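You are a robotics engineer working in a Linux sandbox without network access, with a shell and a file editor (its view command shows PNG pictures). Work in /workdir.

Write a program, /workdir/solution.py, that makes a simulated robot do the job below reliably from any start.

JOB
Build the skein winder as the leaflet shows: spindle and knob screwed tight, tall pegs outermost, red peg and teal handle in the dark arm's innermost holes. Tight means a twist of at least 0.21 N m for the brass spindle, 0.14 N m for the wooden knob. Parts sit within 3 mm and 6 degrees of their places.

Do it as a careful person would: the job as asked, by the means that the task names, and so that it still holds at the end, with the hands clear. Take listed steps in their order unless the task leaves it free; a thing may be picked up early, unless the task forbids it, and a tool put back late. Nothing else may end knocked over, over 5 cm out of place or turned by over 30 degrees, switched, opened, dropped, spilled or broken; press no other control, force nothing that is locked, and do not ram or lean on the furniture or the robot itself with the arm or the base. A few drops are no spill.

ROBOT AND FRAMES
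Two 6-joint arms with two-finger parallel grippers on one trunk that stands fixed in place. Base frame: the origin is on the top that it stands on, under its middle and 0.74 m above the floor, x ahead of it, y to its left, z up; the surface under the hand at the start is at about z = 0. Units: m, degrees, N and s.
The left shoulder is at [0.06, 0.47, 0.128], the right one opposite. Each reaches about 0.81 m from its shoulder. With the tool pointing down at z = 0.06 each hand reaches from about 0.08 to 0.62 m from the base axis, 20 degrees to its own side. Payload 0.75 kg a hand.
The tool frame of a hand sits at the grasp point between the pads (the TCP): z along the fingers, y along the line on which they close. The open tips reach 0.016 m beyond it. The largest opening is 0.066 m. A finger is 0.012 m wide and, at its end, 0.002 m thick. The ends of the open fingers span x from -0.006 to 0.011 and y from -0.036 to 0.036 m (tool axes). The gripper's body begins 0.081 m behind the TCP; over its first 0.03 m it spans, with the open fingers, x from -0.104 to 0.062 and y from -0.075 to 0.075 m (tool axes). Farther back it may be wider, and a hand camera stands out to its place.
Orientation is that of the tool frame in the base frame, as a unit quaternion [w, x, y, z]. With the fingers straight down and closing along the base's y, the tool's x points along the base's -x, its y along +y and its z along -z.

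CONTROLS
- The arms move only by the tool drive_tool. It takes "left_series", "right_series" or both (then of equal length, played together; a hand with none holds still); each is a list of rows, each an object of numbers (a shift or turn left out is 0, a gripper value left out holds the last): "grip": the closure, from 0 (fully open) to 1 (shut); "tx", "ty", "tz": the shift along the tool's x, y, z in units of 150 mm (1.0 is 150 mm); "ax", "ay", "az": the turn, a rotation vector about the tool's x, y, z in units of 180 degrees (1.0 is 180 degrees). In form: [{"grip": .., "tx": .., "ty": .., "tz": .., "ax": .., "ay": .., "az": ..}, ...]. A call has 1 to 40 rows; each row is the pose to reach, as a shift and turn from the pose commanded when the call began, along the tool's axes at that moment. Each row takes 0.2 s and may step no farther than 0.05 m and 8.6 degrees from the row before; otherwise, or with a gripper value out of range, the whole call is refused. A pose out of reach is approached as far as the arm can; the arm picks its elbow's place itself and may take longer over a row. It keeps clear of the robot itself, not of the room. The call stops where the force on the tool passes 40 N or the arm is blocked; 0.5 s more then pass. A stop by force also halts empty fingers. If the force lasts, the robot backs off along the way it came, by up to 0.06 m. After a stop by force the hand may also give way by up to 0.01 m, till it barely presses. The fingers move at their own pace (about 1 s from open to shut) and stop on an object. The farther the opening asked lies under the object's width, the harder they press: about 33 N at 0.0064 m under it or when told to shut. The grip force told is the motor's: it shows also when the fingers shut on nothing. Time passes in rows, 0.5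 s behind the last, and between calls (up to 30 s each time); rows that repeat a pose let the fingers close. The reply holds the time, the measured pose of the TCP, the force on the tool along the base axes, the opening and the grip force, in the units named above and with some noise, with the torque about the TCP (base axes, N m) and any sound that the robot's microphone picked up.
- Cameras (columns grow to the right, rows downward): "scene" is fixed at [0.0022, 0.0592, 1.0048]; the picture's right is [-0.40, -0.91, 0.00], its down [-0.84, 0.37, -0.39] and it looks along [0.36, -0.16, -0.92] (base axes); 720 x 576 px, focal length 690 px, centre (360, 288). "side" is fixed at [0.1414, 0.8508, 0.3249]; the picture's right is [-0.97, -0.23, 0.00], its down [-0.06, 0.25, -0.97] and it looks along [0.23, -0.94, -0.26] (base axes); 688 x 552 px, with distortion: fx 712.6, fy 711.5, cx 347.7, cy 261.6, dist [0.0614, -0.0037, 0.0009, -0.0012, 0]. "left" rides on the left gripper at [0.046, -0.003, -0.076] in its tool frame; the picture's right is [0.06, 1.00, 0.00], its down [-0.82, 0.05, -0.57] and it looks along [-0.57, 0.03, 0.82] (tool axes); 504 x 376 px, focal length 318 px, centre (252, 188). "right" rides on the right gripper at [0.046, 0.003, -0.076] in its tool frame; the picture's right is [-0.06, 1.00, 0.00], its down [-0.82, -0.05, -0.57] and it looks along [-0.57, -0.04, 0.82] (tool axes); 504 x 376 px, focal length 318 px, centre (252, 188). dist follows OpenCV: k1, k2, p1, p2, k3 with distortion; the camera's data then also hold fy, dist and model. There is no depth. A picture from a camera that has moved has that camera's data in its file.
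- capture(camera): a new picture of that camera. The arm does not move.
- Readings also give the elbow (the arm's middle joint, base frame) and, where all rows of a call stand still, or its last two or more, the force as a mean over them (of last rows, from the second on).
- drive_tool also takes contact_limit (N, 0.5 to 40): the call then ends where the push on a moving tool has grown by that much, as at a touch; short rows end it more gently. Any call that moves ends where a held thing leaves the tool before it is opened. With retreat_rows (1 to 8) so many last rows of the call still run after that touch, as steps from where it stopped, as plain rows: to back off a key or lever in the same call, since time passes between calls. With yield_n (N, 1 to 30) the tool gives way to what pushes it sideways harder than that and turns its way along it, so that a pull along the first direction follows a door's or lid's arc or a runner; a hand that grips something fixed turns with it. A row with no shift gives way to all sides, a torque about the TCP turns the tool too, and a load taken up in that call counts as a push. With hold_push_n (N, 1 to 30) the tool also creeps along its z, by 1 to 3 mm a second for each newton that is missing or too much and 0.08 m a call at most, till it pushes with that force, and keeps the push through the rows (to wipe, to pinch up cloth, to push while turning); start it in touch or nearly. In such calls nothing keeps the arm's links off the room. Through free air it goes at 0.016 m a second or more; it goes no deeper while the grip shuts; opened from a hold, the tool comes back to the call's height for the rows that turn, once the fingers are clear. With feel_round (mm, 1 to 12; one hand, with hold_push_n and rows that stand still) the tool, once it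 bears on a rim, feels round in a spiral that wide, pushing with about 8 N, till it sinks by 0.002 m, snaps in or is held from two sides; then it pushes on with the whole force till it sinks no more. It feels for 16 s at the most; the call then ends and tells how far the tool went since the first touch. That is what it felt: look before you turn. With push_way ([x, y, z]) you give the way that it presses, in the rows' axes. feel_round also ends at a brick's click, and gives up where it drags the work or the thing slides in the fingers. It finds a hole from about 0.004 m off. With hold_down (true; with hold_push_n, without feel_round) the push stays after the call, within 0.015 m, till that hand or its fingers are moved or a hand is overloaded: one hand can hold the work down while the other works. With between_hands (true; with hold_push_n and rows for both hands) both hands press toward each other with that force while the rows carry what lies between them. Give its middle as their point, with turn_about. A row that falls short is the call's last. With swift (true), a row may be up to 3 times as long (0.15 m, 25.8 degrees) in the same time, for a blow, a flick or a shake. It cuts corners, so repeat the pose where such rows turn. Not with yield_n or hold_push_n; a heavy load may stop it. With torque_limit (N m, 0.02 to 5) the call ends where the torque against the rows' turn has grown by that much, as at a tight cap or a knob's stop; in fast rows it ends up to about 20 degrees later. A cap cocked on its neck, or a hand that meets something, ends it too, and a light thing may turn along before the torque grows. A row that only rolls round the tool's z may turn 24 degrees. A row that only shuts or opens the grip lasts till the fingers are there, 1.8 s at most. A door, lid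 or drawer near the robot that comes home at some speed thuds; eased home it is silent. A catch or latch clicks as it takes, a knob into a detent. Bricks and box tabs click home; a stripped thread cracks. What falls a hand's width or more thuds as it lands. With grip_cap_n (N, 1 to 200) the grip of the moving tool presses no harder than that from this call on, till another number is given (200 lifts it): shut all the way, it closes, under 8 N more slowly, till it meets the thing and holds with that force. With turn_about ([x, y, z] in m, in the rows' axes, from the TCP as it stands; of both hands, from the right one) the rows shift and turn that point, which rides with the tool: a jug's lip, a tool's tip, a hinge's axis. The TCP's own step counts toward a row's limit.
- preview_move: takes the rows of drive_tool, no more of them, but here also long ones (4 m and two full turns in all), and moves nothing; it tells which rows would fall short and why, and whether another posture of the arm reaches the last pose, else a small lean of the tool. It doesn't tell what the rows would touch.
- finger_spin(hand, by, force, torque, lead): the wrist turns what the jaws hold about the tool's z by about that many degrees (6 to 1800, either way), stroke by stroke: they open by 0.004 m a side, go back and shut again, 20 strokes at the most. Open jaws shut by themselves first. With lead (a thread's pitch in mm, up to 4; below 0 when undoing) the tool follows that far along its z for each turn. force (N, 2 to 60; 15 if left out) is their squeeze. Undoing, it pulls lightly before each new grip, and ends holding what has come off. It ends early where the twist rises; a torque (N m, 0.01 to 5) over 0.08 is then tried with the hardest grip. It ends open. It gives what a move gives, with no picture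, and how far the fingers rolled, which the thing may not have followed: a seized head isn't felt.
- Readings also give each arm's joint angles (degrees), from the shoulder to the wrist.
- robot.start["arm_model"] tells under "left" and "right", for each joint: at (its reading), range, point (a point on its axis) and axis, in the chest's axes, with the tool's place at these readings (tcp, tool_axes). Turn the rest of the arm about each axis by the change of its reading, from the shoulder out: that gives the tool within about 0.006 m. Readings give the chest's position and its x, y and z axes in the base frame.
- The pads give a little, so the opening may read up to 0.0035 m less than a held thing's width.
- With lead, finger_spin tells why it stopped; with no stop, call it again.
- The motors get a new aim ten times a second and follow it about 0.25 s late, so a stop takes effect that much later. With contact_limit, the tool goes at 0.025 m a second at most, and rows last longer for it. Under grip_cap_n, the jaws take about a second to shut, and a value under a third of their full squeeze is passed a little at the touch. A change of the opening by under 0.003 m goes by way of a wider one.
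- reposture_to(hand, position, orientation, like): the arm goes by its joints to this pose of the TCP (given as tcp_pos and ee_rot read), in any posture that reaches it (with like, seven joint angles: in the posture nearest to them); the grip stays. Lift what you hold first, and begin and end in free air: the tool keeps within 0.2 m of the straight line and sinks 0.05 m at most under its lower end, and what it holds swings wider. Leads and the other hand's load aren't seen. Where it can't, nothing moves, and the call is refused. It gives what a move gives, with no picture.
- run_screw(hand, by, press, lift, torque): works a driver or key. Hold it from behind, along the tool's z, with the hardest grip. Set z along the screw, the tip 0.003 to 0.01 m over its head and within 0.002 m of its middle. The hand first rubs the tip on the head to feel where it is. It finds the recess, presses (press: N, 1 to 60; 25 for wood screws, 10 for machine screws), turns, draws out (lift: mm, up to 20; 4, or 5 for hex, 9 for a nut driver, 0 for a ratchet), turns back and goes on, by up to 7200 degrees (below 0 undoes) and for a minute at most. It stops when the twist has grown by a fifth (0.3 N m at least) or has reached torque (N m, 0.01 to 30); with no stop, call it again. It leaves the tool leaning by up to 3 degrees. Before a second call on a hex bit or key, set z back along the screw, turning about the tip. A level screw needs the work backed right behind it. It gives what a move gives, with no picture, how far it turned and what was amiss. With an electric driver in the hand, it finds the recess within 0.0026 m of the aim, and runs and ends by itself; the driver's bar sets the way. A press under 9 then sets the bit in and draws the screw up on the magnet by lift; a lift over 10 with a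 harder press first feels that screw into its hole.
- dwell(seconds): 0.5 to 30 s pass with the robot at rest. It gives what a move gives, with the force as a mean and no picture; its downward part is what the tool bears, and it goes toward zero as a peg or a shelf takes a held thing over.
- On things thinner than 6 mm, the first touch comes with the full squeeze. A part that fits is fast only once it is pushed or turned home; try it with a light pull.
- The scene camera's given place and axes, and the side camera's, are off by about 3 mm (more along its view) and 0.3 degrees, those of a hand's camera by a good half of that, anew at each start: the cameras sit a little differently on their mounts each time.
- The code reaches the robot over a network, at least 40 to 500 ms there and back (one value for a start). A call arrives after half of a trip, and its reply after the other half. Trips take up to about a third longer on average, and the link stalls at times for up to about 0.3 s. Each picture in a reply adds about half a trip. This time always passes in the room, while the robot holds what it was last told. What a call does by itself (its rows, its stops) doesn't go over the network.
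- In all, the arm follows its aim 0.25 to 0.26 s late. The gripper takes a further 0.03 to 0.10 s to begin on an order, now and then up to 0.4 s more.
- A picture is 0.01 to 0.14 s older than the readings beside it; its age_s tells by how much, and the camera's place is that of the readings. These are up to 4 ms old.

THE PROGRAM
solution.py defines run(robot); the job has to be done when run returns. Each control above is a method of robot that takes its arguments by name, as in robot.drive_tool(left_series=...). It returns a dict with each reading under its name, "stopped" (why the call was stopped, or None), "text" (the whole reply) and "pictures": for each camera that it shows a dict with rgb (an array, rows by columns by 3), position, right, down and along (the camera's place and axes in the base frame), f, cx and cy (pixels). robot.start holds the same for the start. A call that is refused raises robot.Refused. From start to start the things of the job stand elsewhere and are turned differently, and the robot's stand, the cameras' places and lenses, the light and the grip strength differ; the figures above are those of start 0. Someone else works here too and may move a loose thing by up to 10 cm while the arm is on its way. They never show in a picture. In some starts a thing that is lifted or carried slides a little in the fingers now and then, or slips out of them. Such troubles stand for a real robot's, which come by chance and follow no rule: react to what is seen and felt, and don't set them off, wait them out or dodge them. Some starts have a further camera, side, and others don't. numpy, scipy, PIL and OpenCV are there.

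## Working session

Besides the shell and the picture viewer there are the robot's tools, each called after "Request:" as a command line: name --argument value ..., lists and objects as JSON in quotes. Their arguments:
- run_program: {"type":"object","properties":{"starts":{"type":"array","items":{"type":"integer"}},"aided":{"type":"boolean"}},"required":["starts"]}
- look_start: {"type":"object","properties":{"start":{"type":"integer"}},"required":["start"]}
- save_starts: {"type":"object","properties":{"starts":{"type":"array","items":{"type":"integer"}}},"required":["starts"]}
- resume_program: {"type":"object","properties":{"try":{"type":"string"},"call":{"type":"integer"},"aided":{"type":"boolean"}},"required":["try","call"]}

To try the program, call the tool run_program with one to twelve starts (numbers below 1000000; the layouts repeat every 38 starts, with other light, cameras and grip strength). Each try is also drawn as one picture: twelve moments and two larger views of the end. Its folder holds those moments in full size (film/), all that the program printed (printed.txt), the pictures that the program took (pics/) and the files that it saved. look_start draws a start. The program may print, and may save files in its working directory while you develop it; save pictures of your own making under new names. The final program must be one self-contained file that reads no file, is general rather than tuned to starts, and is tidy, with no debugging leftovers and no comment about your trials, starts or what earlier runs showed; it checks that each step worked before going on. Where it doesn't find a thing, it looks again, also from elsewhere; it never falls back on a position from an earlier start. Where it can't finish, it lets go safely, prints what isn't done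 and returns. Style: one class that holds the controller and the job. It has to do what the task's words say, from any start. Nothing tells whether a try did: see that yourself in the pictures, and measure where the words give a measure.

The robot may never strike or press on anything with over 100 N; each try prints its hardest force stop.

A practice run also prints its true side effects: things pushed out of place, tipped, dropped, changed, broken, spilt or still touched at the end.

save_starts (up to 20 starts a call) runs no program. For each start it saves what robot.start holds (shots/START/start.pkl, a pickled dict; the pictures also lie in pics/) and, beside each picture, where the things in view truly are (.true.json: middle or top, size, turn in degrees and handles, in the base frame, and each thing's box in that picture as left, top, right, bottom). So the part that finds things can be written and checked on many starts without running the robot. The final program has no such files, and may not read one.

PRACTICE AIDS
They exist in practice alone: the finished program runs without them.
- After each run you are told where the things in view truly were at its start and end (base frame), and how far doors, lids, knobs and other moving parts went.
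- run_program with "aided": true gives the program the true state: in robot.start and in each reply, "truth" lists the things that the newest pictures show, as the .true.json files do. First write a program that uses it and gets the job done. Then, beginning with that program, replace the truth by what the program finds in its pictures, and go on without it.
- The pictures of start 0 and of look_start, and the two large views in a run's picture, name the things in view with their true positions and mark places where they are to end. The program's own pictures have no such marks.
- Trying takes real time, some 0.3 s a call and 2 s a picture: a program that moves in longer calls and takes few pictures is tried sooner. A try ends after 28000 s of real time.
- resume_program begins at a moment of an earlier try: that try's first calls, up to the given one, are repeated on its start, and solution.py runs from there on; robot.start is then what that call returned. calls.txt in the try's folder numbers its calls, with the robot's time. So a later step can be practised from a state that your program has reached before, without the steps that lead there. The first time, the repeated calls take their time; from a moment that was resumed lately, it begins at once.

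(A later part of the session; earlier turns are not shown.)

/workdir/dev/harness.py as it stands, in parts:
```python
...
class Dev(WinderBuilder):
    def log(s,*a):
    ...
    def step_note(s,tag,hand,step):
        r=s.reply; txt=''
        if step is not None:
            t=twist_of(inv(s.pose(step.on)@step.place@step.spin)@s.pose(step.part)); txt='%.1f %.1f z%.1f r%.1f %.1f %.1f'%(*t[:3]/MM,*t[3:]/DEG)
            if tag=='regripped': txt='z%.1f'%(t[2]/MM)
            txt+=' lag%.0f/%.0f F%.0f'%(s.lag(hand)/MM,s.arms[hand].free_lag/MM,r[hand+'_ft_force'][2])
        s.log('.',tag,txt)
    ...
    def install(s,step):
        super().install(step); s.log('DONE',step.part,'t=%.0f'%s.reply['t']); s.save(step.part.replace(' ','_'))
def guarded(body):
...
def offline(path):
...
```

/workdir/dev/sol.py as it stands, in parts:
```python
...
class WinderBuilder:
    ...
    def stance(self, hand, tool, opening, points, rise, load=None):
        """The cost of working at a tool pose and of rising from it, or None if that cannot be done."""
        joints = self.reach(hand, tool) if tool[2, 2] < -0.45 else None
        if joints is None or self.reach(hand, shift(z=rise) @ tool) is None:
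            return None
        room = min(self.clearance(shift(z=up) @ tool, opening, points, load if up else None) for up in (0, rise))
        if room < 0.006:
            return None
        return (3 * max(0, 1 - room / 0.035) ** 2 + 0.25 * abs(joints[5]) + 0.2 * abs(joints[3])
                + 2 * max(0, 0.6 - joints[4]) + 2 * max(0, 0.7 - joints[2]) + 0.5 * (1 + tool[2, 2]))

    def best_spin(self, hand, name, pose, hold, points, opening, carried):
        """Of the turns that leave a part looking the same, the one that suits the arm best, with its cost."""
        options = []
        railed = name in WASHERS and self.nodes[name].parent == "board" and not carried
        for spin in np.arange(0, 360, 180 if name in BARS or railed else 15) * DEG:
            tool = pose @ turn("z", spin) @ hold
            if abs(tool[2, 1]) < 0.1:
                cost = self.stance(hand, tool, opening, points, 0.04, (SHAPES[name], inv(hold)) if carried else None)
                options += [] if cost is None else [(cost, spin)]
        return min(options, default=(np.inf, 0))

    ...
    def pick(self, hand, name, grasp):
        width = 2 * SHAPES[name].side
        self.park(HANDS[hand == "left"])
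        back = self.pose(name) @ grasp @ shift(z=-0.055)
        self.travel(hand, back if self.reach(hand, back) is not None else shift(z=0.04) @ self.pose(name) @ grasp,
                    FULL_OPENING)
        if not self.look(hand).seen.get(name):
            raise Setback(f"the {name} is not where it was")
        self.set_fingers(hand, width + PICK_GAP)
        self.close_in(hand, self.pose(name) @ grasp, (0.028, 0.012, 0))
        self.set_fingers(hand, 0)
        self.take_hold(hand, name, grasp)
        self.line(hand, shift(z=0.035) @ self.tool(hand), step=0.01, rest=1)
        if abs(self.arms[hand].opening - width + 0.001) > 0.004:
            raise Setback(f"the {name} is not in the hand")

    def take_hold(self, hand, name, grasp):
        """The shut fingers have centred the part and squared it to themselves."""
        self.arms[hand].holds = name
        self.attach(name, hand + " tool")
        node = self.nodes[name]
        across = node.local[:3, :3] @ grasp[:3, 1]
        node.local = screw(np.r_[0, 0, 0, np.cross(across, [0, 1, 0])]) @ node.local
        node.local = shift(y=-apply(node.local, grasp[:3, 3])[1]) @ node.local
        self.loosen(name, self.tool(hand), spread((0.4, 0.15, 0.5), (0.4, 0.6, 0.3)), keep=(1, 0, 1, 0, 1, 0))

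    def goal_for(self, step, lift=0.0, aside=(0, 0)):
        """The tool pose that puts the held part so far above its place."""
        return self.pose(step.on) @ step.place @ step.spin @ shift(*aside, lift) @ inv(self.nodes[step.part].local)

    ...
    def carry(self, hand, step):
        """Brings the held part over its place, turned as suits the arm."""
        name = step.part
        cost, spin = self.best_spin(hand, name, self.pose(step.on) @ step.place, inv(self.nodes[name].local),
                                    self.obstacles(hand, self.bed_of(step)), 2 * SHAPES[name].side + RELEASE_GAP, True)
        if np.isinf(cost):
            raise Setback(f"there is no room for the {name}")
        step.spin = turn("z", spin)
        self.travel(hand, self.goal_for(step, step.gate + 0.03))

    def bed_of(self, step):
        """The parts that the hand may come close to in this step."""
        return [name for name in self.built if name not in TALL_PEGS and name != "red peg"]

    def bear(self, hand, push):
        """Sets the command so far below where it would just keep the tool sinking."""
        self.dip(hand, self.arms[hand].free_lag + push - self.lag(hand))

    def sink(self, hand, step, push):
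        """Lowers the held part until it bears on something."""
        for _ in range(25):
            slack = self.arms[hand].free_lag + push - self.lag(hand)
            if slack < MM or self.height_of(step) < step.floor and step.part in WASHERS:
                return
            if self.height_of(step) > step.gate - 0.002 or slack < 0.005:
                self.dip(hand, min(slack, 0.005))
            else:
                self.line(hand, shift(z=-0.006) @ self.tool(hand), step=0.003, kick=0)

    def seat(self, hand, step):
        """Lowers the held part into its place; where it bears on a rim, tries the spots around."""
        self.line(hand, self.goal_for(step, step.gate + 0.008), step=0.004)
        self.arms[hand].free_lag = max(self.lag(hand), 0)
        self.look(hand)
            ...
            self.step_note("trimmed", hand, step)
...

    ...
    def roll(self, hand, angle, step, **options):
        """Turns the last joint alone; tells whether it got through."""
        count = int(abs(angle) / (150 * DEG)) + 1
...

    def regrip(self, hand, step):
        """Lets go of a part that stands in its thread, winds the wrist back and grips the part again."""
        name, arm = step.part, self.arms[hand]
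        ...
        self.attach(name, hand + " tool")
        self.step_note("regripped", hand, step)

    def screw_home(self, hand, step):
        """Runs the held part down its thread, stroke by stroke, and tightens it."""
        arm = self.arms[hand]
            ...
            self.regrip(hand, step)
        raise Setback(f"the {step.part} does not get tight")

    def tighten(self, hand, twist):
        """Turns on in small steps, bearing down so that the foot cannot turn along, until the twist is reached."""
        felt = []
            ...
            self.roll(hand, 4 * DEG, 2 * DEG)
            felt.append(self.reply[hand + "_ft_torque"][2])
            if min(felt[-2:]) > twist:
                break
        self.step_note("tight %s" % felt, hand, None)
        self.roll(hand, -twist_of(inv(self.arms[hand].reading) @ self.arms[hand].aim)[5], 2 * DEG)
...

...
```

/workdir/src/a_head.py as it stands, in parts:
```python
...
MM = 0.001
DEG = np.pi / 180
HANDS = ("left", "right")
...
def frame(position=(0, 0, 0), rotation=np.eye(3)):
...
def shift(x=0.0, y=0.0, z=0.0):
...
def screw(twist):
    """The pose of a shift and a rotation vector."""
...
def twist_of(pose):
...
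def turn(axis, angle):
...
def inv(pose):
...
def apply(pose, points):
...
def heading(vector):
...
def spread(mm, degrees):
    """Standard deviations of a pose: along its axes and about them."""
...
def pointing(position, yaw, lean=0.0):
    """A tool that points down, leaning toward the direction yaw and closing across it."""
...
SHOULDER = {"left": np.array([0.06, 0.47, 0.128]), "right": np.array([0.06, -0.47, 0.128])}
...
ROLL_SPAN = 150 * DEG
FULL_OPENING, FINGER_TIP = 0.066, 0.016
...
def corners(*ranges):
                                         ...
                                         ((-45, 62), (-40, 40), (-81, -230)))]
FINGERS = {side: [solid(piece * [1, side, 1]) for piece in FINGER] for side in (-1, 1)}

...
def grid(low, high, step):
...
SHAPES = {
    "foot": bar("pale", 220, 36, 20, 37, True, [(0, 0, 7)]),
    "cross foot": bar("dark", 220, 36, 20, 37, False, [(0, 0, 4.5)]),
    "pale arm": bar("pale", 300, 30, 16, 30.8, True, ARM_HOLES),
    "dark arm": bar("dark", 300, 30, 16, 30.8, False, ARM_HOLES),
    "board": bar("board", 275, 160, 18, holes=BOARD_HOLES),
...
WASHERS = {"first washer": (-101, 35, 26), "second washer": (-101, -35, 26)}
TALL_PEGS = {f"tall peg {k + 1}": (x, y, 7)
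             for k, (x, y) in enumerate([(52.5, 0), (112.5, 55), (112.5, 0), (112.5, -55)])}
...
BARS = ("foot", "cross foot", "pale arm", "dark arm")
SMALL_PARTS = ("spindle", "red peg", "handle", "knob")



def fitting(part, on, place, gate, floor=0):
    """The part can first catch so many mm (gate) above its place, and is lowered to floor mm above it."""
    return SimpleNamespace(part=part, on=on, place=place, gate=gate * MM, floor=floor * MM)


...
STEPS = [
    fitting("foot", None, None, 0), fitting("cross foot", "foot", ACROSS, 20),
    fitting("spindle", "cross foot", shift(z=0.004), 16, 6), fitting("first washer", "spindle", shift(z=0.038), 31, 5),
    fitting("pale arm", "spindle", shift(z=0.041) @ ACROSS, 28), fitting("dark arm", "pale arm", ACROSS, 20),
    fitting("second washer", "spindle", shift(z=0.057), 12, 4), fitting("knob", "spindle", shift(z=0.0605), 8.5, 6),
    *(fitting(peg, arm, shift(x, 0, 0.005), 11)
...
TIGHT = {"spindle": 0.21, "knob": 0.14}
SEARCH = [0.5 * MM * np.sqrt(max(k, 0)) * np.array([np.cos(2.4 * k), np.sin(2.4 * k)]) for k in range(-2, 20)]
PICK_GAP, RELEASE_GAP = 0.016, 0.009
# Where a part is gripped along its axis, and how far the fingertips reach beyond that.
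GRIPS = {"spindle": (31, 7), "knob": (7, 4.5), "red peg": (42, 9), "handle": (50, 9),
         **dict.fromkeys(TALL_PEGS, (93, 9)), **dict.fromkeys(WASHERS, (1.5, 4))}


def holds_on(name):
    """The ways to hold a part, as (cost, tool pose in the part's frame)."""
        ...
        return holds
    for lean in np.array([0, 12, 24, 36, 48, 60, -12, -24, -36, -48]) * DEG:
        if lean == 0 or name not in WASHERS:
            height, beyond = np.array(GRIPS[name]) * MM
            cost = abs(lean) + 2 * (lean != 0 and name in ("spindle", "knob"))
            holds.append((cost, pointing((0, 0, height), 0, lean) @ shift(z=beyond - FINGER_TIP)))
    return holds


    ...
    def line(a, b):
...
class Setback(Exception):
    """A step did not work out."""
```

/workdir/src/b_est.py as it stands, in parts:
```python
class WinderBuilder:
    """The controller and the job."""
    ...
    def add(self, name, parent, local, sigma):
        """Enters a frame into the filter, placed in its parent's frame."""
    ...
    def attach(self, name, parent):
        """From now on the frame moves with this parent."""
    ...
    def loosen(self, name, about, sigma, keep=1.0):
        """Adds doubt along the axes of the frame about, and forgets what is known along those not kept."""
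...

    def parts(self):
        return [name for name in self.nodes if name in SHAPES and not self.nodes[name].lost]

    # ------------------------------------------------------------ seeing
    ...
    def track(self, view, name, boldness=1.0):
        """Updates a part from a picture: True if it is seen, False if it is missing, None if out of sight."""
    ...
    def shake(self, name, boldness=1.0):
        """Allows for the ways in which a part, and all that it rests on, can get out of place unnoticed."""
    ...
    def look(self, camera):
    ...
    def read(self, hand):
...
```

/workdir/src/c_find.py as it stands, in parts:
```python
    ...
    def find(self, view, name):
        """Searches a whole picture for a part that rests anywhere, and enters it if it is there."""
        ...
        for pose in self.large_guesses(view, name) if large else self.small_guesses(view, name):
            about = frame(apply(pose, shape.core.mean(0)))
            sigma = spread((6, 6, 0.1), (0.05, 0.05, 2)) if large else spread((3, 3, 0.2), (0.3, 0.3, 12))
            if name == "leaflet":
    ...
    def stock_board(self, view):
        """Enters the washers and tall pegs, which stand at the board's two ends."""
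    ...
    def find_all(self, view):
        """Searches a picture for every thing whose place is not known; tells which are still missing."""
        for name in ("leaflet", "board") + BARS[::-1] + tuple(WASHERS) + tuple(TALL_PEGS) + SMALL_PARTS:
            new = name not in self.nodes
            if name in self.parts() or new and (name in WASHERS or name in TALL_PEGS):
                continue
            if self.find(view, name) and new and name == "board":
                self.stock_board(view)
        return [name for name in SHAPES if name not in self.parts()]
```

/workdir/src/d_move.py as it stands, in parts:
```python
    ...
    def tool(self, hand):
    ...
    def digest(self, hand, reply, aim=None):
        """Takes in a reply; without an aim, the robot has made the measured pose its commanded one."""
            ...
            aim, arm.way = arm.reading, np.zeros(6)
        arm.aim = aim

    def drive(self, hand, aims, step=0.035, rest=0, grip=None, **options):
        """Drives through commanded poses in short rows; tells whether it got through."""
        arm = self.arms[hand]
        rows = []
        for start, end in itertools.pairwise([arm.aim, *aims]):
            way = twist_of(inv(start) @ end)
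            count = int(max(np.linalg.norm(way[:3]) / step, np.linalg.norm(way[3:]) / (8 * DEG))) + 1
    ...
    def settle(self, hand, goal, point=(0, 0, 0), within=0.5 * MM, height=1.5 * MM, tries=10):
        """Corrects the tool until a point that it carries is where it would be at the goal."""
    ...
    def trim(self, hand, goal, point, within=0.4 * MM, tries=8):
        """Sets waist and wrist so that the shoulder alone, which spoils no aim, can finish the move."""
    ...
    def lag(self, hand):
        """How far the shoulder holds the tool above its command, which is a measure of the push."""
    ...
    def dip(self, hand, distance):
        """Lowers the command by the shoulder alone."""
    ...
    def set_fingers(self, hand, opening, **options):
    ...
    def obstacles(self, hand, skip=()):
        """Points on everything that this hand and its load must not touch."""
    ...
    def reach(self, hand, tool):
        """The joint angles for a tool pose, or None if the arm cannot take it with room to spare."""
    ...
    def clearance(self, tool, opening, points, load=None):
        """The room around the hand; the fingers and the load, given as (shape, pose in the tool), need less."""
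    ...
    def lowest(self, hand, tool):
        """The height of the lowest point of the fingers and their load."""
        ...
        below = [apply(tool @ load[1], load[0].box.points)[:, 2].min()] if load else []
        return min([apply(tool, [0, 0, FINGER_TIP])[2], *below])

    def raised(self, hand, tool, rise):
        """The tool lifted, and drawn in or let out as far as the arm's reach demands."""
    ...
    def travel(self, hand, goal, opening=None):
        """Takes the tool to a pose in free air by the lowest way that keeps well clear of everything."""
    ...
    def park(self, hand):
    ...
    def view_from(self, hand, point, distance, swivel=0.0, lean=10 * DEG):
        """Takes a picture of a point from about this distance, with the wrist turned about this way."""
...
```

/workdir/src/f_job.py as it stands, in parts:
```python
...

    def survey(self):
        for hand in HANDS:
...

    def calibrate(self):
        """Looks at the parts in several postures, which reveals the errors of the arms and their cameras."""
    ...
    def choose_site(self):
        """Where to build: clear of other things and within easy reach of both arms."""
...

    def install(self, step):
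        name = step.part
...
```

```bash
cd /workdir/src && python3 - <<'EOF'
import re
def sub(f, a, b, n=1):
    s=open(f).read(); assert s.count(a)>=1, (f,a); open(f,'w').write(s.replace(a,b) if n==0 else s.replace(a,b,n))
sub('a_head.py','''SMALL_PARTS = ("spindle", "red peg", "handle", "knob")



''','''SMALL_PARTS = ("spindle", "red peg", "handle", "knob")
PEGS = (*TALL_PEGS, "red peg", "handle")


''')
sub('a_head.py','''    return SimpleNamespace(part=part, on=on, place=place, gate=gate * MM, floor=floor * MM)''','''    return SimpleNamespace(part=part, on=on, place=place, spin=np.eye(4), gate=gate * MM, floor=floor * MM)''')
sub('a_head.py','''# Where a part is gripped along its axis, and how far the fingertips reach beyond that.
GRIPS = {"spindle": (31, 7), "knob": (7, 4.5), "red peg": (42, 9), "handle": (50, 9),
         **dict.fromkeys(TALL_PEGS, (93, 9)), **dict.fromkeys(WASHERS, (1.5, 4))}
''','''# Where a part is gripped along its axis, and how far the fingertips reach beyond that: by choice, and at least.
GRIPS = {"spindle": (31, 7, 5), "knob": (7, 4.5, 3), "red peg": (42, 9, 4), "handle": (50, 9, 5),
         **dict.fromkeys(TALL_PEGS, (93, 9, 4)), **dict.fromkeys(WASHERS, (1.5, 4, 1))}
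''')
sub('a_head.py','''    for lean in np.array([0, 12, 24, 36, 48, 60, -12, -24, -36, -48]) * DEG:
        if lean == 0 or name not in WASHERS:
            height, beyond = np.array(GRIPS[name]) * MM
            cost = abs(lean) + 2 * (lean != 0 and name in ("spindle", "knob"))
            holds.append((cost, pointing((0, 0, height), 0, lean) @ shift(z=beyond - FINGER_TIP)))
    return holds
''','''    height, deep, shallow = np.array(GRIPS[name]) * MM
    leans = [0] if name in WASHERS else [0, 12, 24, 36, 48, 60, -12, -24, -36, -48] + [132, -132] * (name == "knob")
    for lean, beyond in itertools.product(np.array(leans) * DEG, (deep, shallow)):
        cost = abs(lean) + 2 * (lean != 0 and name in TIGHT) + (beyond == shallow)
        rise = 0.003 * abs(np.sin(lean)) * (name == "knob" and abs(lean) < np.pi / 2)
        holds.append((cost, pointing((0, 0, height + rise), 0, lean) @ shift(z=beyond - FINGER_TIP)))
    return holds
''')
sub('a_head.py','''FINGERS = {side''','''TIP_EDGE = corners((-6, 6), (0,), (16,))
FINGERS = {side''')
sub('b_est.py','''    def parts(self):
        return [name for name in self.nodes if name in SHAPES and not self.nodes[name].lost]
''','''    def known(self, name):
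        node = self.nodes.get(name)
        return name not in SHAPES or node is not None and not node.lost and self.known(node.parent)

    def parts(self):
        return [name for name in SHAPES if self.known(name)]
''')
sub('c_find.py','''            about = frame(apply(pose, shape.core.mean(0)))
''','''            if large and name in self.nodes and self.pose(name)[:3, 0] @ pose[:3, 0] < 0:
                pose = pose @ turn("z", np.pi)
            about = frame(apply(pose, shape.core.mean(0)))
''')
sub('c_find.py','''            new = name not in self.nodes
            if name in self.parts() or new and (name in WASHERS or name in TALL_PEGS):
                continue
            if self.find(view, name) and new and name == "board":
                self.stock_board(view)
        return [name for name in SHAPES if name not in self.parts()]
''','''            new = name not in self.nodes
            if name not in (*WASHERS, *TALL_PEGS) if new else self.nodes[name].lost:
                if self.find(view, name) and new and name == "board":
                    self.stock_board(view)
''')
sub('d_move.py','''        arm.aim = aim

''','''        arm.aim = aim
        if arm.holds and arm.opening < 2 * SHAPES[arm.holds].side - 0.009:
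            name, arm.holds = arm.holds, None
            self.attach(name, None)
            self.nodes[name].lost = True
            raise Setback(f"the {name} is not in the hand")

''')
sub('d_move.py','''        return min([apply(tool, [0, 0, FINGER_TIP])[2], *below])''','''        return min([*apply(tool, TIP_EDGE)[:, 2], *below])''')
EOF
cat > e_skill.py <<'EOF'

    # ------------------------------------------------------------ picking

    def stance(self, hand, tool, opening, points, rise, load=None):
        """The cost of working at a tool pose and of rising from it, or None if that cannot be done."""
        upright = tool[2, 2] < -0.45 and apply(tool, TIP_EDGE)[:, 2].min() > 0
        joints = self.reach(hand, tool) if upright else None
        if joints is None or self.reach(hand, shift(z=rise) @ tool) is None:
            return None
        room = min(self.clearance(shift(z=up) @ tool, opening, points, load if up else None) for up in (0, rise))
        if room < 0.006:
            return None
        return (3 * max(0, 1 - room / 0.035) ** 2 + 0.25 * abs(joints[5]) + 0.2 * abs(joints[3])
                + 2 * max(0, 0.6 - joints[4]) + 2 * max(0, 0.7 - joints[2]) + 0.5 * (1 + tool[2, 2]))

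    def best_spin(self, hand, name, pose, hold, points, opening, carried):
        """Of the turns that leave a part looking the same, the one that suits the arm best, with its cost."""
        spins = np.arange(0, 360, 15) * DEG
        if name in BARS or name in WASHERS and self.nodes[name].parent == "board" and not carried:
            spins = (0, np.pi)
        elif abs(pose[2, 2]) < 0.7:
            spins = heading(pose[2]) - heading(hold[:3, 1]) + np.array([-1, 1]) * np.pi / 2
        load = (SHAPES[name], inv(hold)) if carried else None
        costs = [self.stance(hand, pose @ turn("z", spin) @ hold, opening, points, 0.04, load) for spin in spins]
        return min(((cost, spin) for cost, spin in zip(costs, spins) if cost is not None), default=(np.inf, 0))

    def plan_pick(self, step, holds=None):
        """The cost, hand and grasp (in the part's frame) that suit both picking the part up and putting it in."""
        name, target = step.part, self.pose(step.on) @ step.place
        best, width = (np.inf, None, None), 2 * SHAPES[name].side
        bed = self.bed_of(step) if self.nodes[name].parent in self.built else []
        for hand in HANDS:
            here, there = self.obstacles(hand, [name, *bed]), self.obstacles(hand, [name, *self.bed_of(step)])
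            for cost, hold in holds or holds_on(name):
                if cost >= best[0]:
                    continue
                pick, spin = self.best_spin(hand, name, self.pose(name), hold, here, width + PICK_GAP, False)
                if cost + pick < best[0]:
                    cost += pick + self.best_spin(hand, name, target, hold, there, width + RELEASE_GAP, True)[0]
                    best = min(best, (cost, hand, turn("z", spin) @ hold), key=lambda item: item[0])
        return best

    def confirm(self, hand, name):
        """Makes sure by a picture that a part is where the plan has it."""
        view = self.look(hand)
        if not view.seen.get(name) and not self.track(view, name, 3):
            while self.nodes[name].parent in self.built and not view.seen.get(self.nodes[name].parent):
                name = self.nodes[name].parent
            self.nodes[name].lost = True
            self.find(view, name)
            raise Setback(f"the {name} is not where it was")

    def close_in(self, hand, goal, stages):
        """Brings the open fingers toward a grasp, along the tool's axis."""
        for away in stages:
            self.line(hand, goal @ shift(z=-away), step=0.006)
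            self.settle(hand, goal @ shift(z=-away), within=2 * MM, height=1.5 * MM + away / 4, tries=3)

    def close_on(self, hand, goal, stages):
        self.close_in(hand, goal, stages)
        self.trim(hand, shift(z=(self.tool(hand) - goal)[2, 3]) @ goal, [0, 0, 0.008], within=0.5 * MM, tries=6)
        self.set_fingers(hand, 0)

    def grip(self, hand, name, grasp):
        self.park(HANDS[hand == "left"])
        back = self.pose(name) @ grasp @ shift(z=-0.055)
        self.travel(hand, back if self.reach(hand, back) is not None else shift(z=0.04) @ self.pose(name) @ grasp,
                    FULL_OPENING)
        self.confirm(hand, name)
        self.set_fingers(hand, 2 * SHAPES[name].side + PICK_GAP)
        self.close_in(hand, self.pose(name) @ grasp, (0.028,))
        self.confirm(hand, name)
        self.close_on(hand, self.pose(name) @ grasp, (0.012, 0))
        self.take_hold(hand, name, grasp)

    def take_hold(self, hand, name, grasp):
        """The shut fingers have centred the part and squared it to themselves."""
        if abs(self.arms[hand].opening - 2 * SHAPES[name].side + 0.0015) > 0.005:
            self.shake(name, 3)
            raise Setback(f"the fingers missed the {name}")
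        self.arms[hand].holds = name
        self.attach(name, hand + " tool")
        node = self.nodes[name]
        across = node.local[:3, :3] @ grasp[:3, 1]
        node.local = screw(np.r_[0, 0, 0, np.cross(across, [0, 1, 0])]) @ node.local
        node.local = shift(y=-apply(node.local, grasp[:3, 3])[1]) @ node.local
        self.loosen(name, self.tool(hand), spread((0.4, 0.15, 0.5), (0.4, 0.6, 0.3)), keep=(1, 0, 1, 0, 1, 0))

    def lift(self, hand, height):
        self.line(hand, self.raised(hand, self.tool(hand), height), step=0.008, rest=1)

    # ------------------------------------------------------------ placing

    def goal_for(self, step, lift=0.0, aside=(0, 0)):
        """The tool pose that puts the held part so far above its place."""
        return self.pose(step.on) @ shift(*aside, lift) @ step.place @ step.spin @ inv(self.nodes[step.part].local)

    def height_of(self, step):
        return (self.pose(step.part) - self.pose(step.on) @ step.place)[2, 3]

    def carry(self, hand, step):
        """Brings the held part over its place, turned as suits the arm."""
        name = step.part
        cost, spin = self.best_spin(hand, name, self.pose(step.on) @ step.place, inv(self.nodes[name].local),
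                                    self.obstacles(hand, self.bed_of(step)), 2 * SHAPES[name].side + RELEASE_GAP, True)
        if np.isinf(cost):
            raise Setback(f"there is no room for the {name}")
        step.spin = turn("z", spin)
        self.travel(hand, self.goal_for(step, step.gate + 0.03))

    def bed_of(self, step):
        """The parts that the hand may come close to in this step."""
        return [name for name in self.built if name not in PEGS and step.on]

    def bear(self, hand, push):
        """Sets the command so far below where it would just keep the tool sinking."""
        self.dip(hand, self.arms[hand].free_lag + push - self.lag(hand))

    def sink(self, hand, step, push):
        """Lowers the held part until it bears on something."""
        for _ in range(25):
            slack = self.arms[hand].free_lag + push - self.lag(hand)
            if slack < MM or self.height_of(step) < step.floor and step.part in WASHERS:
                return
            if self.height_of(step) > step.gate - 0.002 or slack < 0.005:
                self.dip(hand, min(slack, 0.005))
            else:
                self.line(hand, shift(z=-0.006) @ self.tool(hand), step=0.003, kick=0)

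    def seat(self, hand, step):
        """Lowers the held part into its place; where it bears on a rim, tries the spots around."""
        self.line(hand, self.goal_for(step, step.gate + 0.008), step=0.004)
        self.arms[hand].free_lag = max(self.lag(hand), 0)
        self.look(hand)
        for spot in SEARCH[:7 if step.part in BARS else 10]:
            self.trim(hand, self.goal_for(step, min(self.height_of(step), step.gate), spot),
                      self.nodes[step.part].local[:3, 3], tries=6)
            self.step_note("trimmed", hand, step)
            self.sink(hand, step, 0.008 if step.part in BARS else 0.01)
            self.step_note("sunk", hand, step)
            if self.height_of(step) < step.floor + 0.003:
                return True
            self.bear(hand, 0.002)
        return False

    def put_in(self, hand, step):
        """Carries the held part to its place and seats it, with a fresh approach if it will not go in."""
        for _ in range(4):
            self.carry(hand, step)
            self.sight_joint(hand, step)
            if self.seat(hand, step):
                return
            self.lift(hand, step.gate + 0.025 - self.height_of(step))
            self.shake(step.part)
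            if step.on:
                self.shake(step.on)
        raise Setback(f"the {step.part} does not go in")

    def sight_joint(self, hand, step):
        """Takes a picture of the held part and of the work under it."""
        view = self.look(hand)
        if view.seen.get(step.part) is False:
            self.track(view, step.part, 4)
        if step.on and not any(view.seen.get(name) or self.track(view, name, 4) for name in self.built[::-1]):
            self.nodes["foot"].lost = True
            raise Setback("the winder is not where it was")

    def step_note(self, *a):
        pass

    def let_go(self, hand, name, parent):
        self.bear(hand, -0.006)
        self.attach(name, parent)
        self.arms[hand].holds = None
        self.set_fingers(hand, 2 * SHAPES[name].side + RELEASE_GAP)

    def release(self, hand, step):
        """Leaves the held part at its place and measures how it sits."""
        name = step.part
        self.let_go(hand, name, step.on)
        if step.on:
            self.add(name, step.on, step.place @ step.spin, spread((0.3, 0.3, 2), (1, 1, 0.5)))
        else:
            self.add(name, None, step.place @ step.spin, np.zeros(6))
        self.shake(name)
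        self.line(hand, self.tool(hand) @ shift(z=-0.02), step=0.008)
        self.lift(hand, 0.03)
        self.confirm(hand, name)
        self.step_note("released", hand, step)

    # ------------------------------------------------------------ screwing

    def roll(self, hand, angle, step, **options):
        """Turns the last joint alone; tells whether it got through."""
        count = int(abs(angle) / (150 * DEG)) + 1
        shares = np.linspace(0, angle / count, int(abs(angle) / count / step) + 2)[1:]
        for _ in range(count):
            reply = self.robot.drive_tool(**{hand + "_series": [{"az": share / np.pi} for share in shares]}, **options)
            self.digest(hand, reply, self.arms[hand].aim @ turn("z", angle / count))
            if self.halted:
                return False
        return True

    def regrip(self, hand, step):
        """Lets go of a part that stands in its thread, winds the wrist back and grips the part again."""
        name, arm = step.part, self.arms[hand]
        self.let_go(hand, name, step.on)
        self.add(name, step.on, step.place @ shift(z=self.height_of(step)), spread((0.3, 0.3, 1), 0.3))
        self.line(hand, shift(z=0.012) @ self.tool(hand))
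        self.roll(hand, -ROLL_SPAN - arm.joints[5], 22 * DEG)
        self.shake(step.on)
        self.look(hand)
        grasp = frame(self.pose(name)[:3, 3]) @ turn("z", heading(-self.tool(hand)[:3, 0])) @ holds_on(name)[0][1]
        self.close_on(hand, grasp, (0,))
        arm.holds = name
        self.attach(name, hand + " tool")
        self.step_note("regripped", hand, step)

    def screw_home(self, hand, step):
        """Runs the held part down its thread, stroke by stroke, and tightens it."""
        arm = self.arms[hand]
        for _ in range(12):
            self.bear(hand, 0.004)
            if not self.roll(hand, ROLL_SPAN - arm.joints[5], 8 * DEG, torque_limit=0.1):
                self.regrip(hand, step)
                if self.tighten(hand, TIGHT[step.part] + 0.11):
                    return
            self.regrip(hand, step)
        raise Setback(f"the {step.part} does not get tight")

    def tighten(self, hand, twist):
        """Turns on in small steps, bearing down so that the foot cannot turn along, until the twist is reached."""
        felt = []
        for count in range(25):
            if count % 5 == 0:
                self.bear(hand, 0.016 + 0.001 * count)
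            self.roll(hand, 4 * DEG, 2 * DEG)
            felt.append(self.reply[hand + "_ft_torque"][2])
            if min(felt[-2:]) > twist:
                break
        self.step_note("tight %s" % felt, hand, None)
        self.roll(hand, -twist_of(inv(self.arms[hand].reading) @ self.arms[hand].aim)[5], 2 * DEG)
        return min(felt[-2:]) > twist
EOF
python3 - <<'EOF'
s=open('/workdir/src/f_job.py').read()
a=s.index('    def survey(self)'); b=s.index('    def calibrate(self)'); c=s.index('    def install(self')
s=s[:a]+'''    def survey(self, *needed):
        """Looks over the table; for what the scene camera does not show, the hands' cameras search too."""
        for hand in HANDS:
            self.park(hand)
        view = self.look("scene")
        for name, seen in view.seen.items():
            if seen is False and name not in self.built and self.nodes[name].parent is None:
                self.find(view, name)
        self.find_all(view)
        for hand, side in zip(HANDS, (1, -1)):
            for x, y in itertools.product((0.15, 0.33, 0.5), (0.05, 0.3)):
                if not all(map(self.known, needed)):
                    view = self.view_from(hand, np.array([x, side * y, 0]), 0.28)
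                    self.find_all(view or self.look("scene"))
            self.park(hand)
        for name in needed:
            if not self.known(name):
                raise Setback(f"the {name} is nowhere to be seen")

'''+s[b:c]+'''    def examine(self, name):
        """Takes a close look at a small part to tell which way up it rests."""
        point = self.pose(name)[:3, 3]
        hand = min(HANDS, key=lambda side: np.linalg.norm(point - SHOULDER[side]))
        self.park(HANDS[hand == "left"])
        view = self.view_from(hand, point, 0.16, lean=15 * DEG)
        if view:
            self.find(view, name)

    def resting_step(self, name):
        """A move to a free spot within reach of both arms, where the part rests the right way up or nearer to that."""
        points = np.vstack([self.obstacles(HANDS[0], [name]), apply(STEPS[0].place, SHAPES["foot"].cloud)])
        spots = grid((0.12, -0.2), (0.42, 0.2), 0.02)
        spots = spots[np.max([np.linalg.norm(spots - SHOULDER[hand][:2], axis=1) for hand in HANDS], 0) < 0.68]
        room = np.array([np.linalg.norm(points[:, :2] - spot, axis=1).min() for spot in spots])
        steady = name in BARS or name in WASHERS or name == "knob" and self.pose(name)[2, 2] > -0.7
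        rest = SHAPES[name].rests[0 if steady else -1]
        yaws = np.arange(0, 360, 360 if steady and name not in BARS else 30) * DEG
        steps = [fitting(name, None, shift(*spot) @ turn("z", yaw) @ rest, 0)
                 for spot in spots[np.argsort(-room)[:30:6]] for yaw in yaws]
        return min(steps, key=lambda step: self.plan_pick(step)[0])

    def fetch(self, step):
        """Picks the part up so that it can be put in, by way of a rest on the table if need be; tells the hand."""
        name = step.part
        for _ in range(4):
            if name in SMALL_PARTS and self.nodes[name].parent is None:
                self.examine(name)
            move = step
            cost, hand, grasp = self.plan_pick(step, holds_on(name)[:1] if name == "knob" else None)
            if hand is None:
                move = self.resting_step(name)
                cost, hand, grasp = self.plan_pick(move)
            if hand is None:
                break
            self.step_note(f"PART {name} {hand} {grasp[:3, 2].round(2)} {cost:.1f} {move is step}", hand, None)
            self.grip(hand, name, grasp)
            self.lift(hand, 0.035)
            self.look(hand)
            if move is step:
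                return hand
            self.put_in(hand, move)
            self.release(hand, move)
        raise Setback(f"the {name} cannot be picked up")

    def install(self, step):
        name = step.part
        hand = next((hand for hand in HANDS if self.arms[hand].holds == name), None) or self.fetch(step)
        self.put_in(hand, step)
        if name in TIGHT:
            if self.tool(hand)[2, 2] > -0.99:
                self.release(hand, fitting(name, step.on, step.place @ shift(z=self.height_of(step)), 0))
                _, hand, grasp = self.plan_pick(step, holds_on(name)[:1])
                self.grip(hand, name, grasp)
                self.arms[hand].free_lag = 0.004
            self.screw_home(hand, step)
        self.pushed(hand, step)
        self.release(hand, step)
        if step.on:
            self.add(name, step.on, step.place @ step.spin, spread(0.3, 0.3))
        self.built.append(name)

    def pushed(self, hand, step):
        pass

    def recover(self, step):
        """Gets the hands clear after a setback and looks where things are now."""
        for hand, arm in self.arms.items():
            if not arm.holds and arm.opening < 0.04:
                self.set_fingers(hand, min(arm.opening + 0.02, FULL_OPENING))
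            if self.lowest(hand, self.tool(hand)) < 0.12:
                self.lift(hand, 0.04)
        self.survey(step.part, *self.built[:1])

    def build(self):
        self.survey(*SHAPES.keys() - {"leaflet"})
        self.calibrate()
        for step in STEPS:
            for attempt in range(5):
                try:
                    if attempt:
                        self.recover(step)
                    if not self.built:
                        step.place = self.choose_site()
                    self.install(step)
                    break
                except Setback as setback:
                    self.step_note(f"SETBACK {setback}", "left", None)
            else:
                raise Setback("gave up")
        for hand in HANDS:
            self.park(hand)


def run(robot):
    WinderBuilder(robot).build()
'''
open('/workdir/src/f_job.py','w').write(s)
EOF
cd /workdir/dev; python3 mk.py; cat t6.py; cat t5.py; cat zoom.py
```

```text
from dbg import *
from lay2 import truth
def layout(st):
    P={}; k=0; w=0
    for t in truth(st):
        n=NAME.get(t['name'],t['name']).replace('skein winder ','')
        if n in BARS: P[n]=tpose(t)
        if n in SMALL_PARTS: P[n]=frame([*t['centre'][:2],0])
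        if n=='tall peg': k+=1; P[f'tall peg {k}']=frame([*t['centre'][:2],.007])
        if n=='nylon washer': w+=1; P[['first washer','second washer'][w-1]]=frame([*t['centre'][:2],.026])
    a=np.mean([P[n][:3,3] for n in WASHERS],0); b=np.mean([P[n][:3,3] for n in TALL_PEGS],0); yaw=heading(b-a)
    P['board']=frame([*a[:2],0])@turn('z',yaw)@shift(.101)
    P['leaflet']=shift(.52,-.02)@SHAPES['leaflet'].rests[0]
    return P
def sd(pts,half): # distance of 2d points from a centred box
    return np.linalg.norm(np.maximum(abs(pts)-half,0),axis=-1).min(-1)
if __name__=='__main__':
  for st in range(38):
    P=layout(st); C={n:apply(p,SHAPES[n].cloud) for n,p in P.items()}; C['mast']=column(0,0,.04,.3)
    sites=grid((.15,-.14),(.42,.14),.01); dr=np.linalg.norm(sites-SHOULDER['right'][:2],axis=1); dl=np.linalg.norm(sites-SHOULDER['left'][:2],axis=1)
    ok=(dr<.54)&(dl<.62); sites=sites[ok]; dr=dr[ok]; dl=dl[ok]; best=None
    for yaw in np.arange(0,180,10)*DEG:
        R=turn('z',yaw)[:2,:2]; cl={}
        for n,c in C.items():
            if n=='foot': continue
            c=c[::2] if len(c)>100 else c
            q=(c[None,:,:2]-sites[:,None])@R
            d=sd(q,[.11,.018])
            if n!='cross foot': d=np.minimum(d,sd(q,[.018,.11]))
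            if n in('red peg','handle','knob','leaflet','mast') or 'tall' in n or 'washer' in n:
                q=q[:,c[:,2]<.16]; d=np.minimum(d,np.minimum(sd(q,[.15,.015]),sd(q,[.015,.15]))-.008)
            cl[n]=d
        m=np.min(list(cl.values()),0); sc=np.minimum(m,.025)-.05*np.maximum(dr-.48,0)-.1*np.maximum(dl-.56,0); k=sc.argmax()
        if best is None or sc[k]>best[0]: best=(sc[k],sites[k],yaw/DEG,m[k],dr[k],dl[k],min(cl,key=lambda n:cl[n][k]))
    print(st,best[1],f'{best[2]:.0f} clear {best[3]/MM:.0f} dr {best[4]:.2f} dl {best[5]:.2f}',best[6],end=' | ' if st%2==0 else '\n')
from dbg import *
from lay2 import truth
from mont import mont
class T(WinderBuilder):
    def start_job(s): s.fits={}
    def noted(s,view,name,fit): s.fits.setdefault(name,[]).append(fit)
S=[int(a) for a in sys.argv[1:]] or range(38); ims=[]
for st in S:
    class R: start=pickle.load(open(f'../shots/{st}/start.pkl','rb'))
    b=T(R); t0=time.time(); v=b.view_of('scene',R.start['pictures']['scene']); miss=b.find_all(v)
    out=[]
    for t in truth(st):
        n=NAME.get(t['name'],t['name']).replace('skein winder ','')
        if n not in SHAPES: continue
        m=max([getattr(f,'merit',0) for f in b.fits.get(n,[]) if f]+[0])
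        if n in miss: out.append(f'{n}:MISS({m:.2f})'); continue
        P=b.pose(n); c=apply(P,[0,0,SHAPES[n].top/2]); 
        if n=='leaflet': c=P[:3,3]+[.026,0,0]
        e=np.linalg.norm(c[:2]-t['centre'][:2])/MM; tl=np.degrees(np.arccos(np.clip(P[2,2],-1,1)))
        if e>22 or (n!='leaflet' and abs(tl-t['tilt'])>10): out.append(f'{n}:{e:.0f}mm,t{tl:.0f}({m:.2f})')
        elif m<.55: out.append(f'{n[:4]}({m:.2f})')
    print(st,f'{time.time()-t0:.0f}s',' '.join(out),[m for m in miss if m in('leaflet','board')] or '')
    if len(S)<7: v.seen={n:True for n in SHAPES}; ims.append(draw(b,v,1))
if ims: mont(ims,2,1,'v.png')
from dbg import *
def crop(rec,shape=None,S=420):
    n,rgb,cam,f,c,pose=rec; shape=shape or SHAPES[n]
    v=SimpleNamespace(focal=f,centre=c); P=inv(cam)@pose
    mid=apply(P,[0,0,shape.top/2]); ax=P[:3,2]
    z=mid/np.linalg.norm(mid); up=ax-z*(ax@z); up/=np.linalg.norm(up); x=np.cross(-up,z)
    R=np.stack([x,-up,z],1); span=max(shape.top*np.linalg.norm(np.cross(ax,z))+2*shape.side*abs(ax@z),2*shape.side)+.012
    F=S/span*np.linalg.norm(mid)
    uu,vv=np.meshgrid(np.arange(S),np.arange(S)); rays=np.stack([(uu-S/2)/F,(vv-S/2)/F,np.ones((S,S))],-1)@R.T
    px=project(v,rays).astype(np.float32)
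    im=cv2.remap(rgb,px,None,cv2.INTER_CUBIC); im=(255*(im[...,::-1]/255)**.65).astype(np.uint8).copy()
    eye=inv(P)[:3,3]; e,_=outline_points(shape,eye,.002); e=e[~hidden_by(shape,eye,e)]
    q=apply(P,e)@R; q=q[:,:2]/q[:,2:]*F+S/2
    for u in q: cv2.circle(im,tuple(np.round(u*16).astype(int).tolist()),12,(0,255,0),-1,cv2.LINE_AA,4)
    cv2.putText(im,f'{S/span/1000:.1f}px/mm el{np.degrees(np.arcsin(-ax@z)):.0f}',(2,12),0,.4,(0,0,255))
    return im
if __name__=='__main__':
    ims=[]
    for a in sys.argv[1:]:
        s,n,k=a.split(':'); recs=[r for r in pickle.load(open(f'/workdir/runs/016_start{s}/close.pkl','rb'))[0] if r[0].startswith(n)]
        ims.append(crop(recs[int(k)]))
    while len(ims)%3: ims.append(ims[0]*0)
    cv2.imwrite('v.png',np.vstack([np.hstack(ims[i:i+3]) for i in range(0,len(ims),3)]))
```

```bash
cd /workdir; cat > solution.py <<'EOF'
import sys; sys.path.insert(0,'/workdir/dev')
from harness import *
def pushed(b,hand,step):
    if step.gate==.011:
        for p in (.016,.024): b.bear(hand,p); b.step_note('push',hand,step)
Dev.pushed=pushed
@guarded
def run(b):
    b.build()
EOF
cd dev; python3 - <<'EOF'
s=open('harness.py').read()
s=s.replace("txt+=' lag%.0f/%.0f F%.0f'%(s.lag(hand)/MM,s.arms[hand].free_lag/MM,r[hand+'_ft_force'][2])","txt+=' l%.0f/%.0f F%.0f'%(s.lag(hand)/MM,getattr(s.arms[hand],'free_lag',0)/MM,r[hand+'_ft_force'][2])")
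s=s.replace("txt='%.1f %.1f z%.1f r%.1f %.1f %.1f'%(*t[:3]/MM,*t[3:]/DEG)","txt='%.1f %.1f z%.1f r%.0f %.0f %.0f'%(*t[:3]/MM,*t[3:]/DEG)")
s=s.replace("super().install(step); s.log('DONE',step.part,'t=%.0f'%s.reply['t']);","super().install(step); s.log('DONE',step.part,'t=%.0f'%s.reply['t']); s.place0=STEPS[0].place;")
open('harness.py','w').write(s)
EOF
python3 - <<'EOF'
import sys; sys.path.insert(0,'/workdir/dev')
from harness import *
b=offline('/workdir/runs/024_start4/state_exc.pkl')
for n in b.nodes.values(): n.lost=False
STEPS[0].place=b.choose_site()
for s in STEPS:
    t=time.time(); c,h,g=b.plan_pick(s); print(s.part,h,round(c,2),g is not None and g[:3,2].round(2),'%.1fs'%(time.time()-t))
    b.add(s.part,s.on,s.place,spread(.3,.3)); b.built.append(s.part)
EOF
```

```text
foot right 0.78 [-0.  0. -1.] 0.0s
cross foot left 0.59 [ 0.  0. -1.] 0.0s
spindle left 0.05 [ 0. -0. -1.] 0.1s
first washer right 1.39 [ 0.  0. -1.] 0.0s
pale arm left 0.26 [ 0.  0. -1.] 0.0s
dark arm left 0.4 [ 0.  0. -1.] 0.0s
second washer right 1.34 [ 0.  0. -1.] 0.0s
knob right 0.43 [ 0.  0. -1.] 0.2s
tall peg 1 right 0.03 [ 0.  0. -1.] 0.1s
tall peg 2 right 0.45 [ 0.1   0.18 -0.98] 0.3s
tall peg 3 right 0.92 [ 0.39  0.11 -0.91] 0.5s
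tall peg 4 right 0.06 [ 0.  0. -1.] 0.1s
red peg right 0.25 [ 0.  0. -1.] 0.3s
handle right 1.02 [ 0.  0. -1.] 1.1s
```

Request:
run_program --starts '[0,4,5,8]' --aided true

```text
start 0: the program ran to its end; ended at 436 s after 295 calls; force stops 0; side effects: winder foot is still touched; picture: runs/025_start0/film.png
truly, at the start (base frame, m): winder foot middle [0.393, 0.073, 0.01], turned 178.0 degrees; cross foot middle [0.226, -0.002, 0.01], turned -79.0 degrees; nylon washer middle [0.28, -0.223, 0.028], turned -90.0 degrees; nylon washer middle [0.28, -0.293, 0.028], turned -90.0 degrees; pale arm middle [0.347, 0.219, 0.008], turned -173.0 degrees; dark arm middle [0.36, 0.337, 0.008], turned -177.0 degrees; tall peg middle [0.493, -0.203, 0.057], turned -90.0 degrees; tall peg middle [0.493, -0.258, 0.057], turned -90.0 degrees; tall peg middle [0.493, -0.313, 0.057], turned -90.0 degrees; tall peg middle [0.433, -0.258, 0.057], turned -90.0 degrees; red peg middle [0.475, -0.127, 0.024], turned -28.0 degrees; teal handle middle [0.213, -0.294, 0.034], turned 7.0 degrees; brass spindle middle [0.174, -0.169, 0.034], turned 167.0 degrees; wooden knob middle [0.335, 0.005, 0.01], turned 71.0 degrees; peg board middle [0.381, -0.258, 0.013], turned -90.0 degrees; skein winder leaflet middle [0.635, 0.009, 0.133], turned -89.0 degrees
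truly, at the end (base frame, m): winder foot middle [0.234, 0.497, 0.276], turned -180.0 degrees; cross foot middle [0.228, -0.003, 0.01], turned -79.0 degrees; nylon washer middle [0.28, -0.223, 0.028], turned -90.0 degrees; nylon washer middle [0.28, -0.293, 0.028], turned -90.0 degrees; pale arm middle [0.347, 0.219, 0.008], turned -173.0 degrees; dark arm middle [0.36, 0.337, 0.008], turned -177.0 degrees; tall peg middle [0.493, -0.203, 0.057], turned -90.0 degrees; tall peg middle [0.493, -0.258, 0.057], turned -90.0 degrees; tall peg middle [0.493, -0.313, 0.057], turned -90.0 degrees; tall peg middle [0.433, -0.258, 0.057], turned -90.0 degrees; red peg middle [0.475, -0.127, 0.024], turned -28.0 degrees; teal handle middle [0.213, -0.294, 0.034], turned 7.0 degrees; brass spindle middle [0.174, -0.169, 0.034], turned 167.0 degrees; wooden knob middle [0.335, 0.005, 0.01], turned 71.0 degrees; roof frame middle [0.298, 0.477, 0.025], turned -90.0 degrees; yellow bird middle [0.388, 0.503, 0.04], turned -90.0 degrees

start 4: the program ran to its end; ended at 975 s after 600 calls; force stops 1, the hardest at 40 N; side effects: winder peg is still touched; picture: runs/025_start4/film.png
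truly, at the start (base frame, m): winder foot middle [0.356, 0.017, 0.01], turned 179.0 degrees; cross foot middle [0.373, 0.125, 0.01], turned -21.0 degrees; nylon washer middle [0.227, -0.241, 0.028], turned -95.0 degrees; nylon washer middle [0.221, -0.311, 0.028], turned -95.0 degrees; pale arm middle [0.331, 0.236, 0.008], turned -4.0 degrees; dark arm middle [0.433, 0.331, 0.008], turned 2.0 degrees; tall peg middle [0.441, -0.238, 0.057], turned -95.0 degrees; tall peg middle [0.436, -0.293, 0.057], turned -95.0 degrees; tall peg middle [0.432, -0.348, 0.057], turned -95.0 degrees; tall peg middle [0.377, -0.288, 0.057], turned -95.0 degrees; red peg middle [0.459, -0.055, 0.024], turned 87.0 degrees; teal handle middle [0.22, -0.125, 0.034], turned 71.0 degrees; brass spindle middle [0.229, 0.117, 0.034], turned -81.0 degrees; wooden knob middle [0.441, -0.142, 0.01], turned 117.0 degrees; peg board middle [0.324, -0.284, 0.013], turned -95.0 degrees; skein winder leaflet middle [0.639, -0.033, 0.133], turned -93.0 degrees
truly, at the end (base frame, m): winder foot middle [0.216, -0.022, 0.01], turned 50.0 degrees; cross foot middle [0.216, -0.021, 0.01], turned 140.0 degrees; nylon washer middle [0.216, -0.021, 0.043], turned -27.0 degrees; nylon washer middle [0.216, -0.022, 0.062], turned -32.0 degrees; pale arm middle [0.216, -0.022, 0.053], turned -103.0 degrees; dark arm middle [0.216, -0.021, 0.053], turned -13.0 degrees; tall peg middle [0.242, -0.441, 0.222], turned -164.0 degrees; tall peg middle [0.436, -0.293, 0.057], turned -95.0 degrees; tall peg middle [0.432, -0.348, 0.057], turned -95.0 degrees; tall peg middle [0.185, -0.154, 0.098], turned -40.0 degrees; red peg middle [0.459, -0.055, 0.024], turned 87.0 degrees; teal handle middle [0.36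, -0.135, 0.011], turned 84.0 degrees; brass spindle middle [0.216, -0.022, 0.038], turned -116.0 degrees; wooden knob middle [0.216, -0.022, 0.075], turned 91.0 degrees; roof frame middle [0.298, 0.477, 0.025], turned -90.0 degrees; yellow bird middle [0.388, 0.503, 0.04], turned -90.0 degrees

start 5: the program ran to its end; ended at 793 s after 414 calls; force stops 0; side effects: none; picture: runs/025_start5/film.png
truly, at the start (base frame, m): winder foot middle [0.429, -0.017, 0.01], turned -133.0 degrees; cross foot middle [0.197, -0.024, 0.01], turned 28.0 degrees; nylon washer middle [0.234, -0.222, 0.028], turned -89.0 degrees; nylon washer middle [0.235, -0.292, 0.028], turned -89.0 degrees; pale arm middle [0.318, 0.203, 0.008], turned -6.0 degrees; dark arm middle [0.341, 0.329, 0.008], turned 3.0 degrees; tall peg middle [0.447, -0.199, 0.057], turned -89.0 degrees; tall peg middle [0.448, -0.254, 0.057], turned -89.0 degrees; tall peg middle [0.449, -0.309, 0.057], turned -89.0 degrees; tall peg middle [0.388, -0.255, 0.057], turned -89.0 degrees; red peg middle [0.652, -0.271, 0.024], turned -59.0 degrees; teal handle middle [0.42, -0.383, 0.034], turned 72.0 degrees; brass spindle middle [0.247, -0.403, 0.034], turned 53.0 degrees; wooden knob middle [0.465, -0.156, 0.01], turned -99.0 degrees; yellow bird middle [0.388, 0.503, 0.04], turned -90.0 degrees; slotted arch middle [0.443, 0.477, 0.035], turned -90.0 degrees
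truly, at the end (base frame, m): winder foot middle [0.3, -0.043, 0.01], turned -149.0 degrees; cross foot middle [0.3, -0.043, 0.01], turned 121.0 degrees; nylon washer middle [0.3, -0.042, 0.043], turned -26.0 degrees; nylon washer middle [0.3, -0.043, 0.062], turned -30.0 degrees; pale arm middle [0.3, -0.042, 0.053], turned 135.0 degrees; dark arm middle [0.3, -0.043, 0.053], turned 45.0 degrees; tall peg middle [0.447, -0.199, 0.057], turned -89.0 degrees; tall peg middle [0.448, -0.254, 0.057], turned -89.0 degrees; tall peg middle [0.449, -0.309, 0.057], turned -89.0 degrees; tall peg middle [0.388, -0.255, 0.057], turned -89.0 degrees; red peg middle [0.652, -0.271, 0.024], turned -59.0 degrees; teal handle middle [0.42, -0.383, 0.034], turned 72.0 degrees; brass spindle middle [0.3, -0.043, 0.038], turned 84.0 degrees; wooden knob middle [0.465, -0.156, 0.01], turned -99.0 degrees; roof frame middle [0.298, 0.477, 0.025], turned -90.0 degrees; yellow bird middle [0.388, 0.503, 0.04], turned -90.0 degrees

start 8: the program ran to its end; ended at 1055 s after 630 calls; force stops 0; side effects: winder peg is still touched; picture: runs/025_start8/film.png
truly, at the start (base frame, m): winder foot middle [0.382, -0.071, 0.01], turned -147.0 degrees; cross foot middle [0.198, 0.031, 0.01], turned 80.0 degrees; nylon washer middle [0.273, -0.213, 0.028], turned -94.0 degrees; nylon washer middle [0.268, -0.282, 0.028], turned -94.0 degrees; pale arm middle [0.343, 0.191, 0.008], turned 5.0 degrees; dark arm middle [0.352, 0.317, 0.008], turned -164.0 degrees; tall peg middle [0.487, -0.206, 0.057], turned -94.0 degrees; tall peg middle [0.483, -0.261, 0.057], turned -94.0 degrees; tall peg middle [0.48, -0.316, 0.057], turned -94.0 degrees; tall peg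 middle [0.423, -0.257, 0.057], turned -94.0 degrees; red peg middle [0.338, 0.1, 0.024], turned -141.0 degrees; teal handle middle [0.117, -0.363, 0.034], turned -146.0 degrees; brass spindle middle [0.364, 0.039, 0.034], turned 167.0 degrees; wooden knob middle [0.189, -0.258, 0.01], turned 100.0 degrees; peg board middle [0.371, -0.254, 0.013], turned -94.0 degrees; enamel mug middle [0.668, -0.503, 0.04], turned -130.0 degrees
truly, at the end (base frame, m): winder foot middle [0.264, -0.017, 0.01], turned -103.0 degrees; cross foot middle [0.264, -0.017, 0.01], turned 167.0 degrees; nylon washer middle [0.264, -0.016, 0.043], turned -30.0 degrees; nylon washer middle [0.264, -0.017, 0.062], turned -31.0 degrees; pale arm middle [0.264, -0.017, 0.053], turned -108.0 degrees; dark arm middle [0.264, -0.017, 0.053], turned 162.0 degrees; tall peg middle [0.242, -0.441, 0.223], turned -90.0 degrees; tall peg middle [0.483, -0.261, 0.057], turned -94.0 degrees; tall peg middle [0.48, -0.316, 0.057], turned -94.0 degrees; tall peg middle [0.222, -0.145, 0.099], turned -53.0 degrees; red peg middle [0.338, 0.1, 0.024], turned -141.0 degrees; teal handle middle [0.117, -0.363, 0.034], turned -146.0 degrees; brass spindle middle [0.264, -0.017, 0.038], turned 143.0 degrees; wooden knob middle [0.264, -0.017, 0.075], turned 149.0 degrees; roof frame middle [0.298, 0.477, 0.025], turned -90.0 degrees; yellow finial middle [0.388, 0.435, 0.028], turned 90.0 degrees
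```

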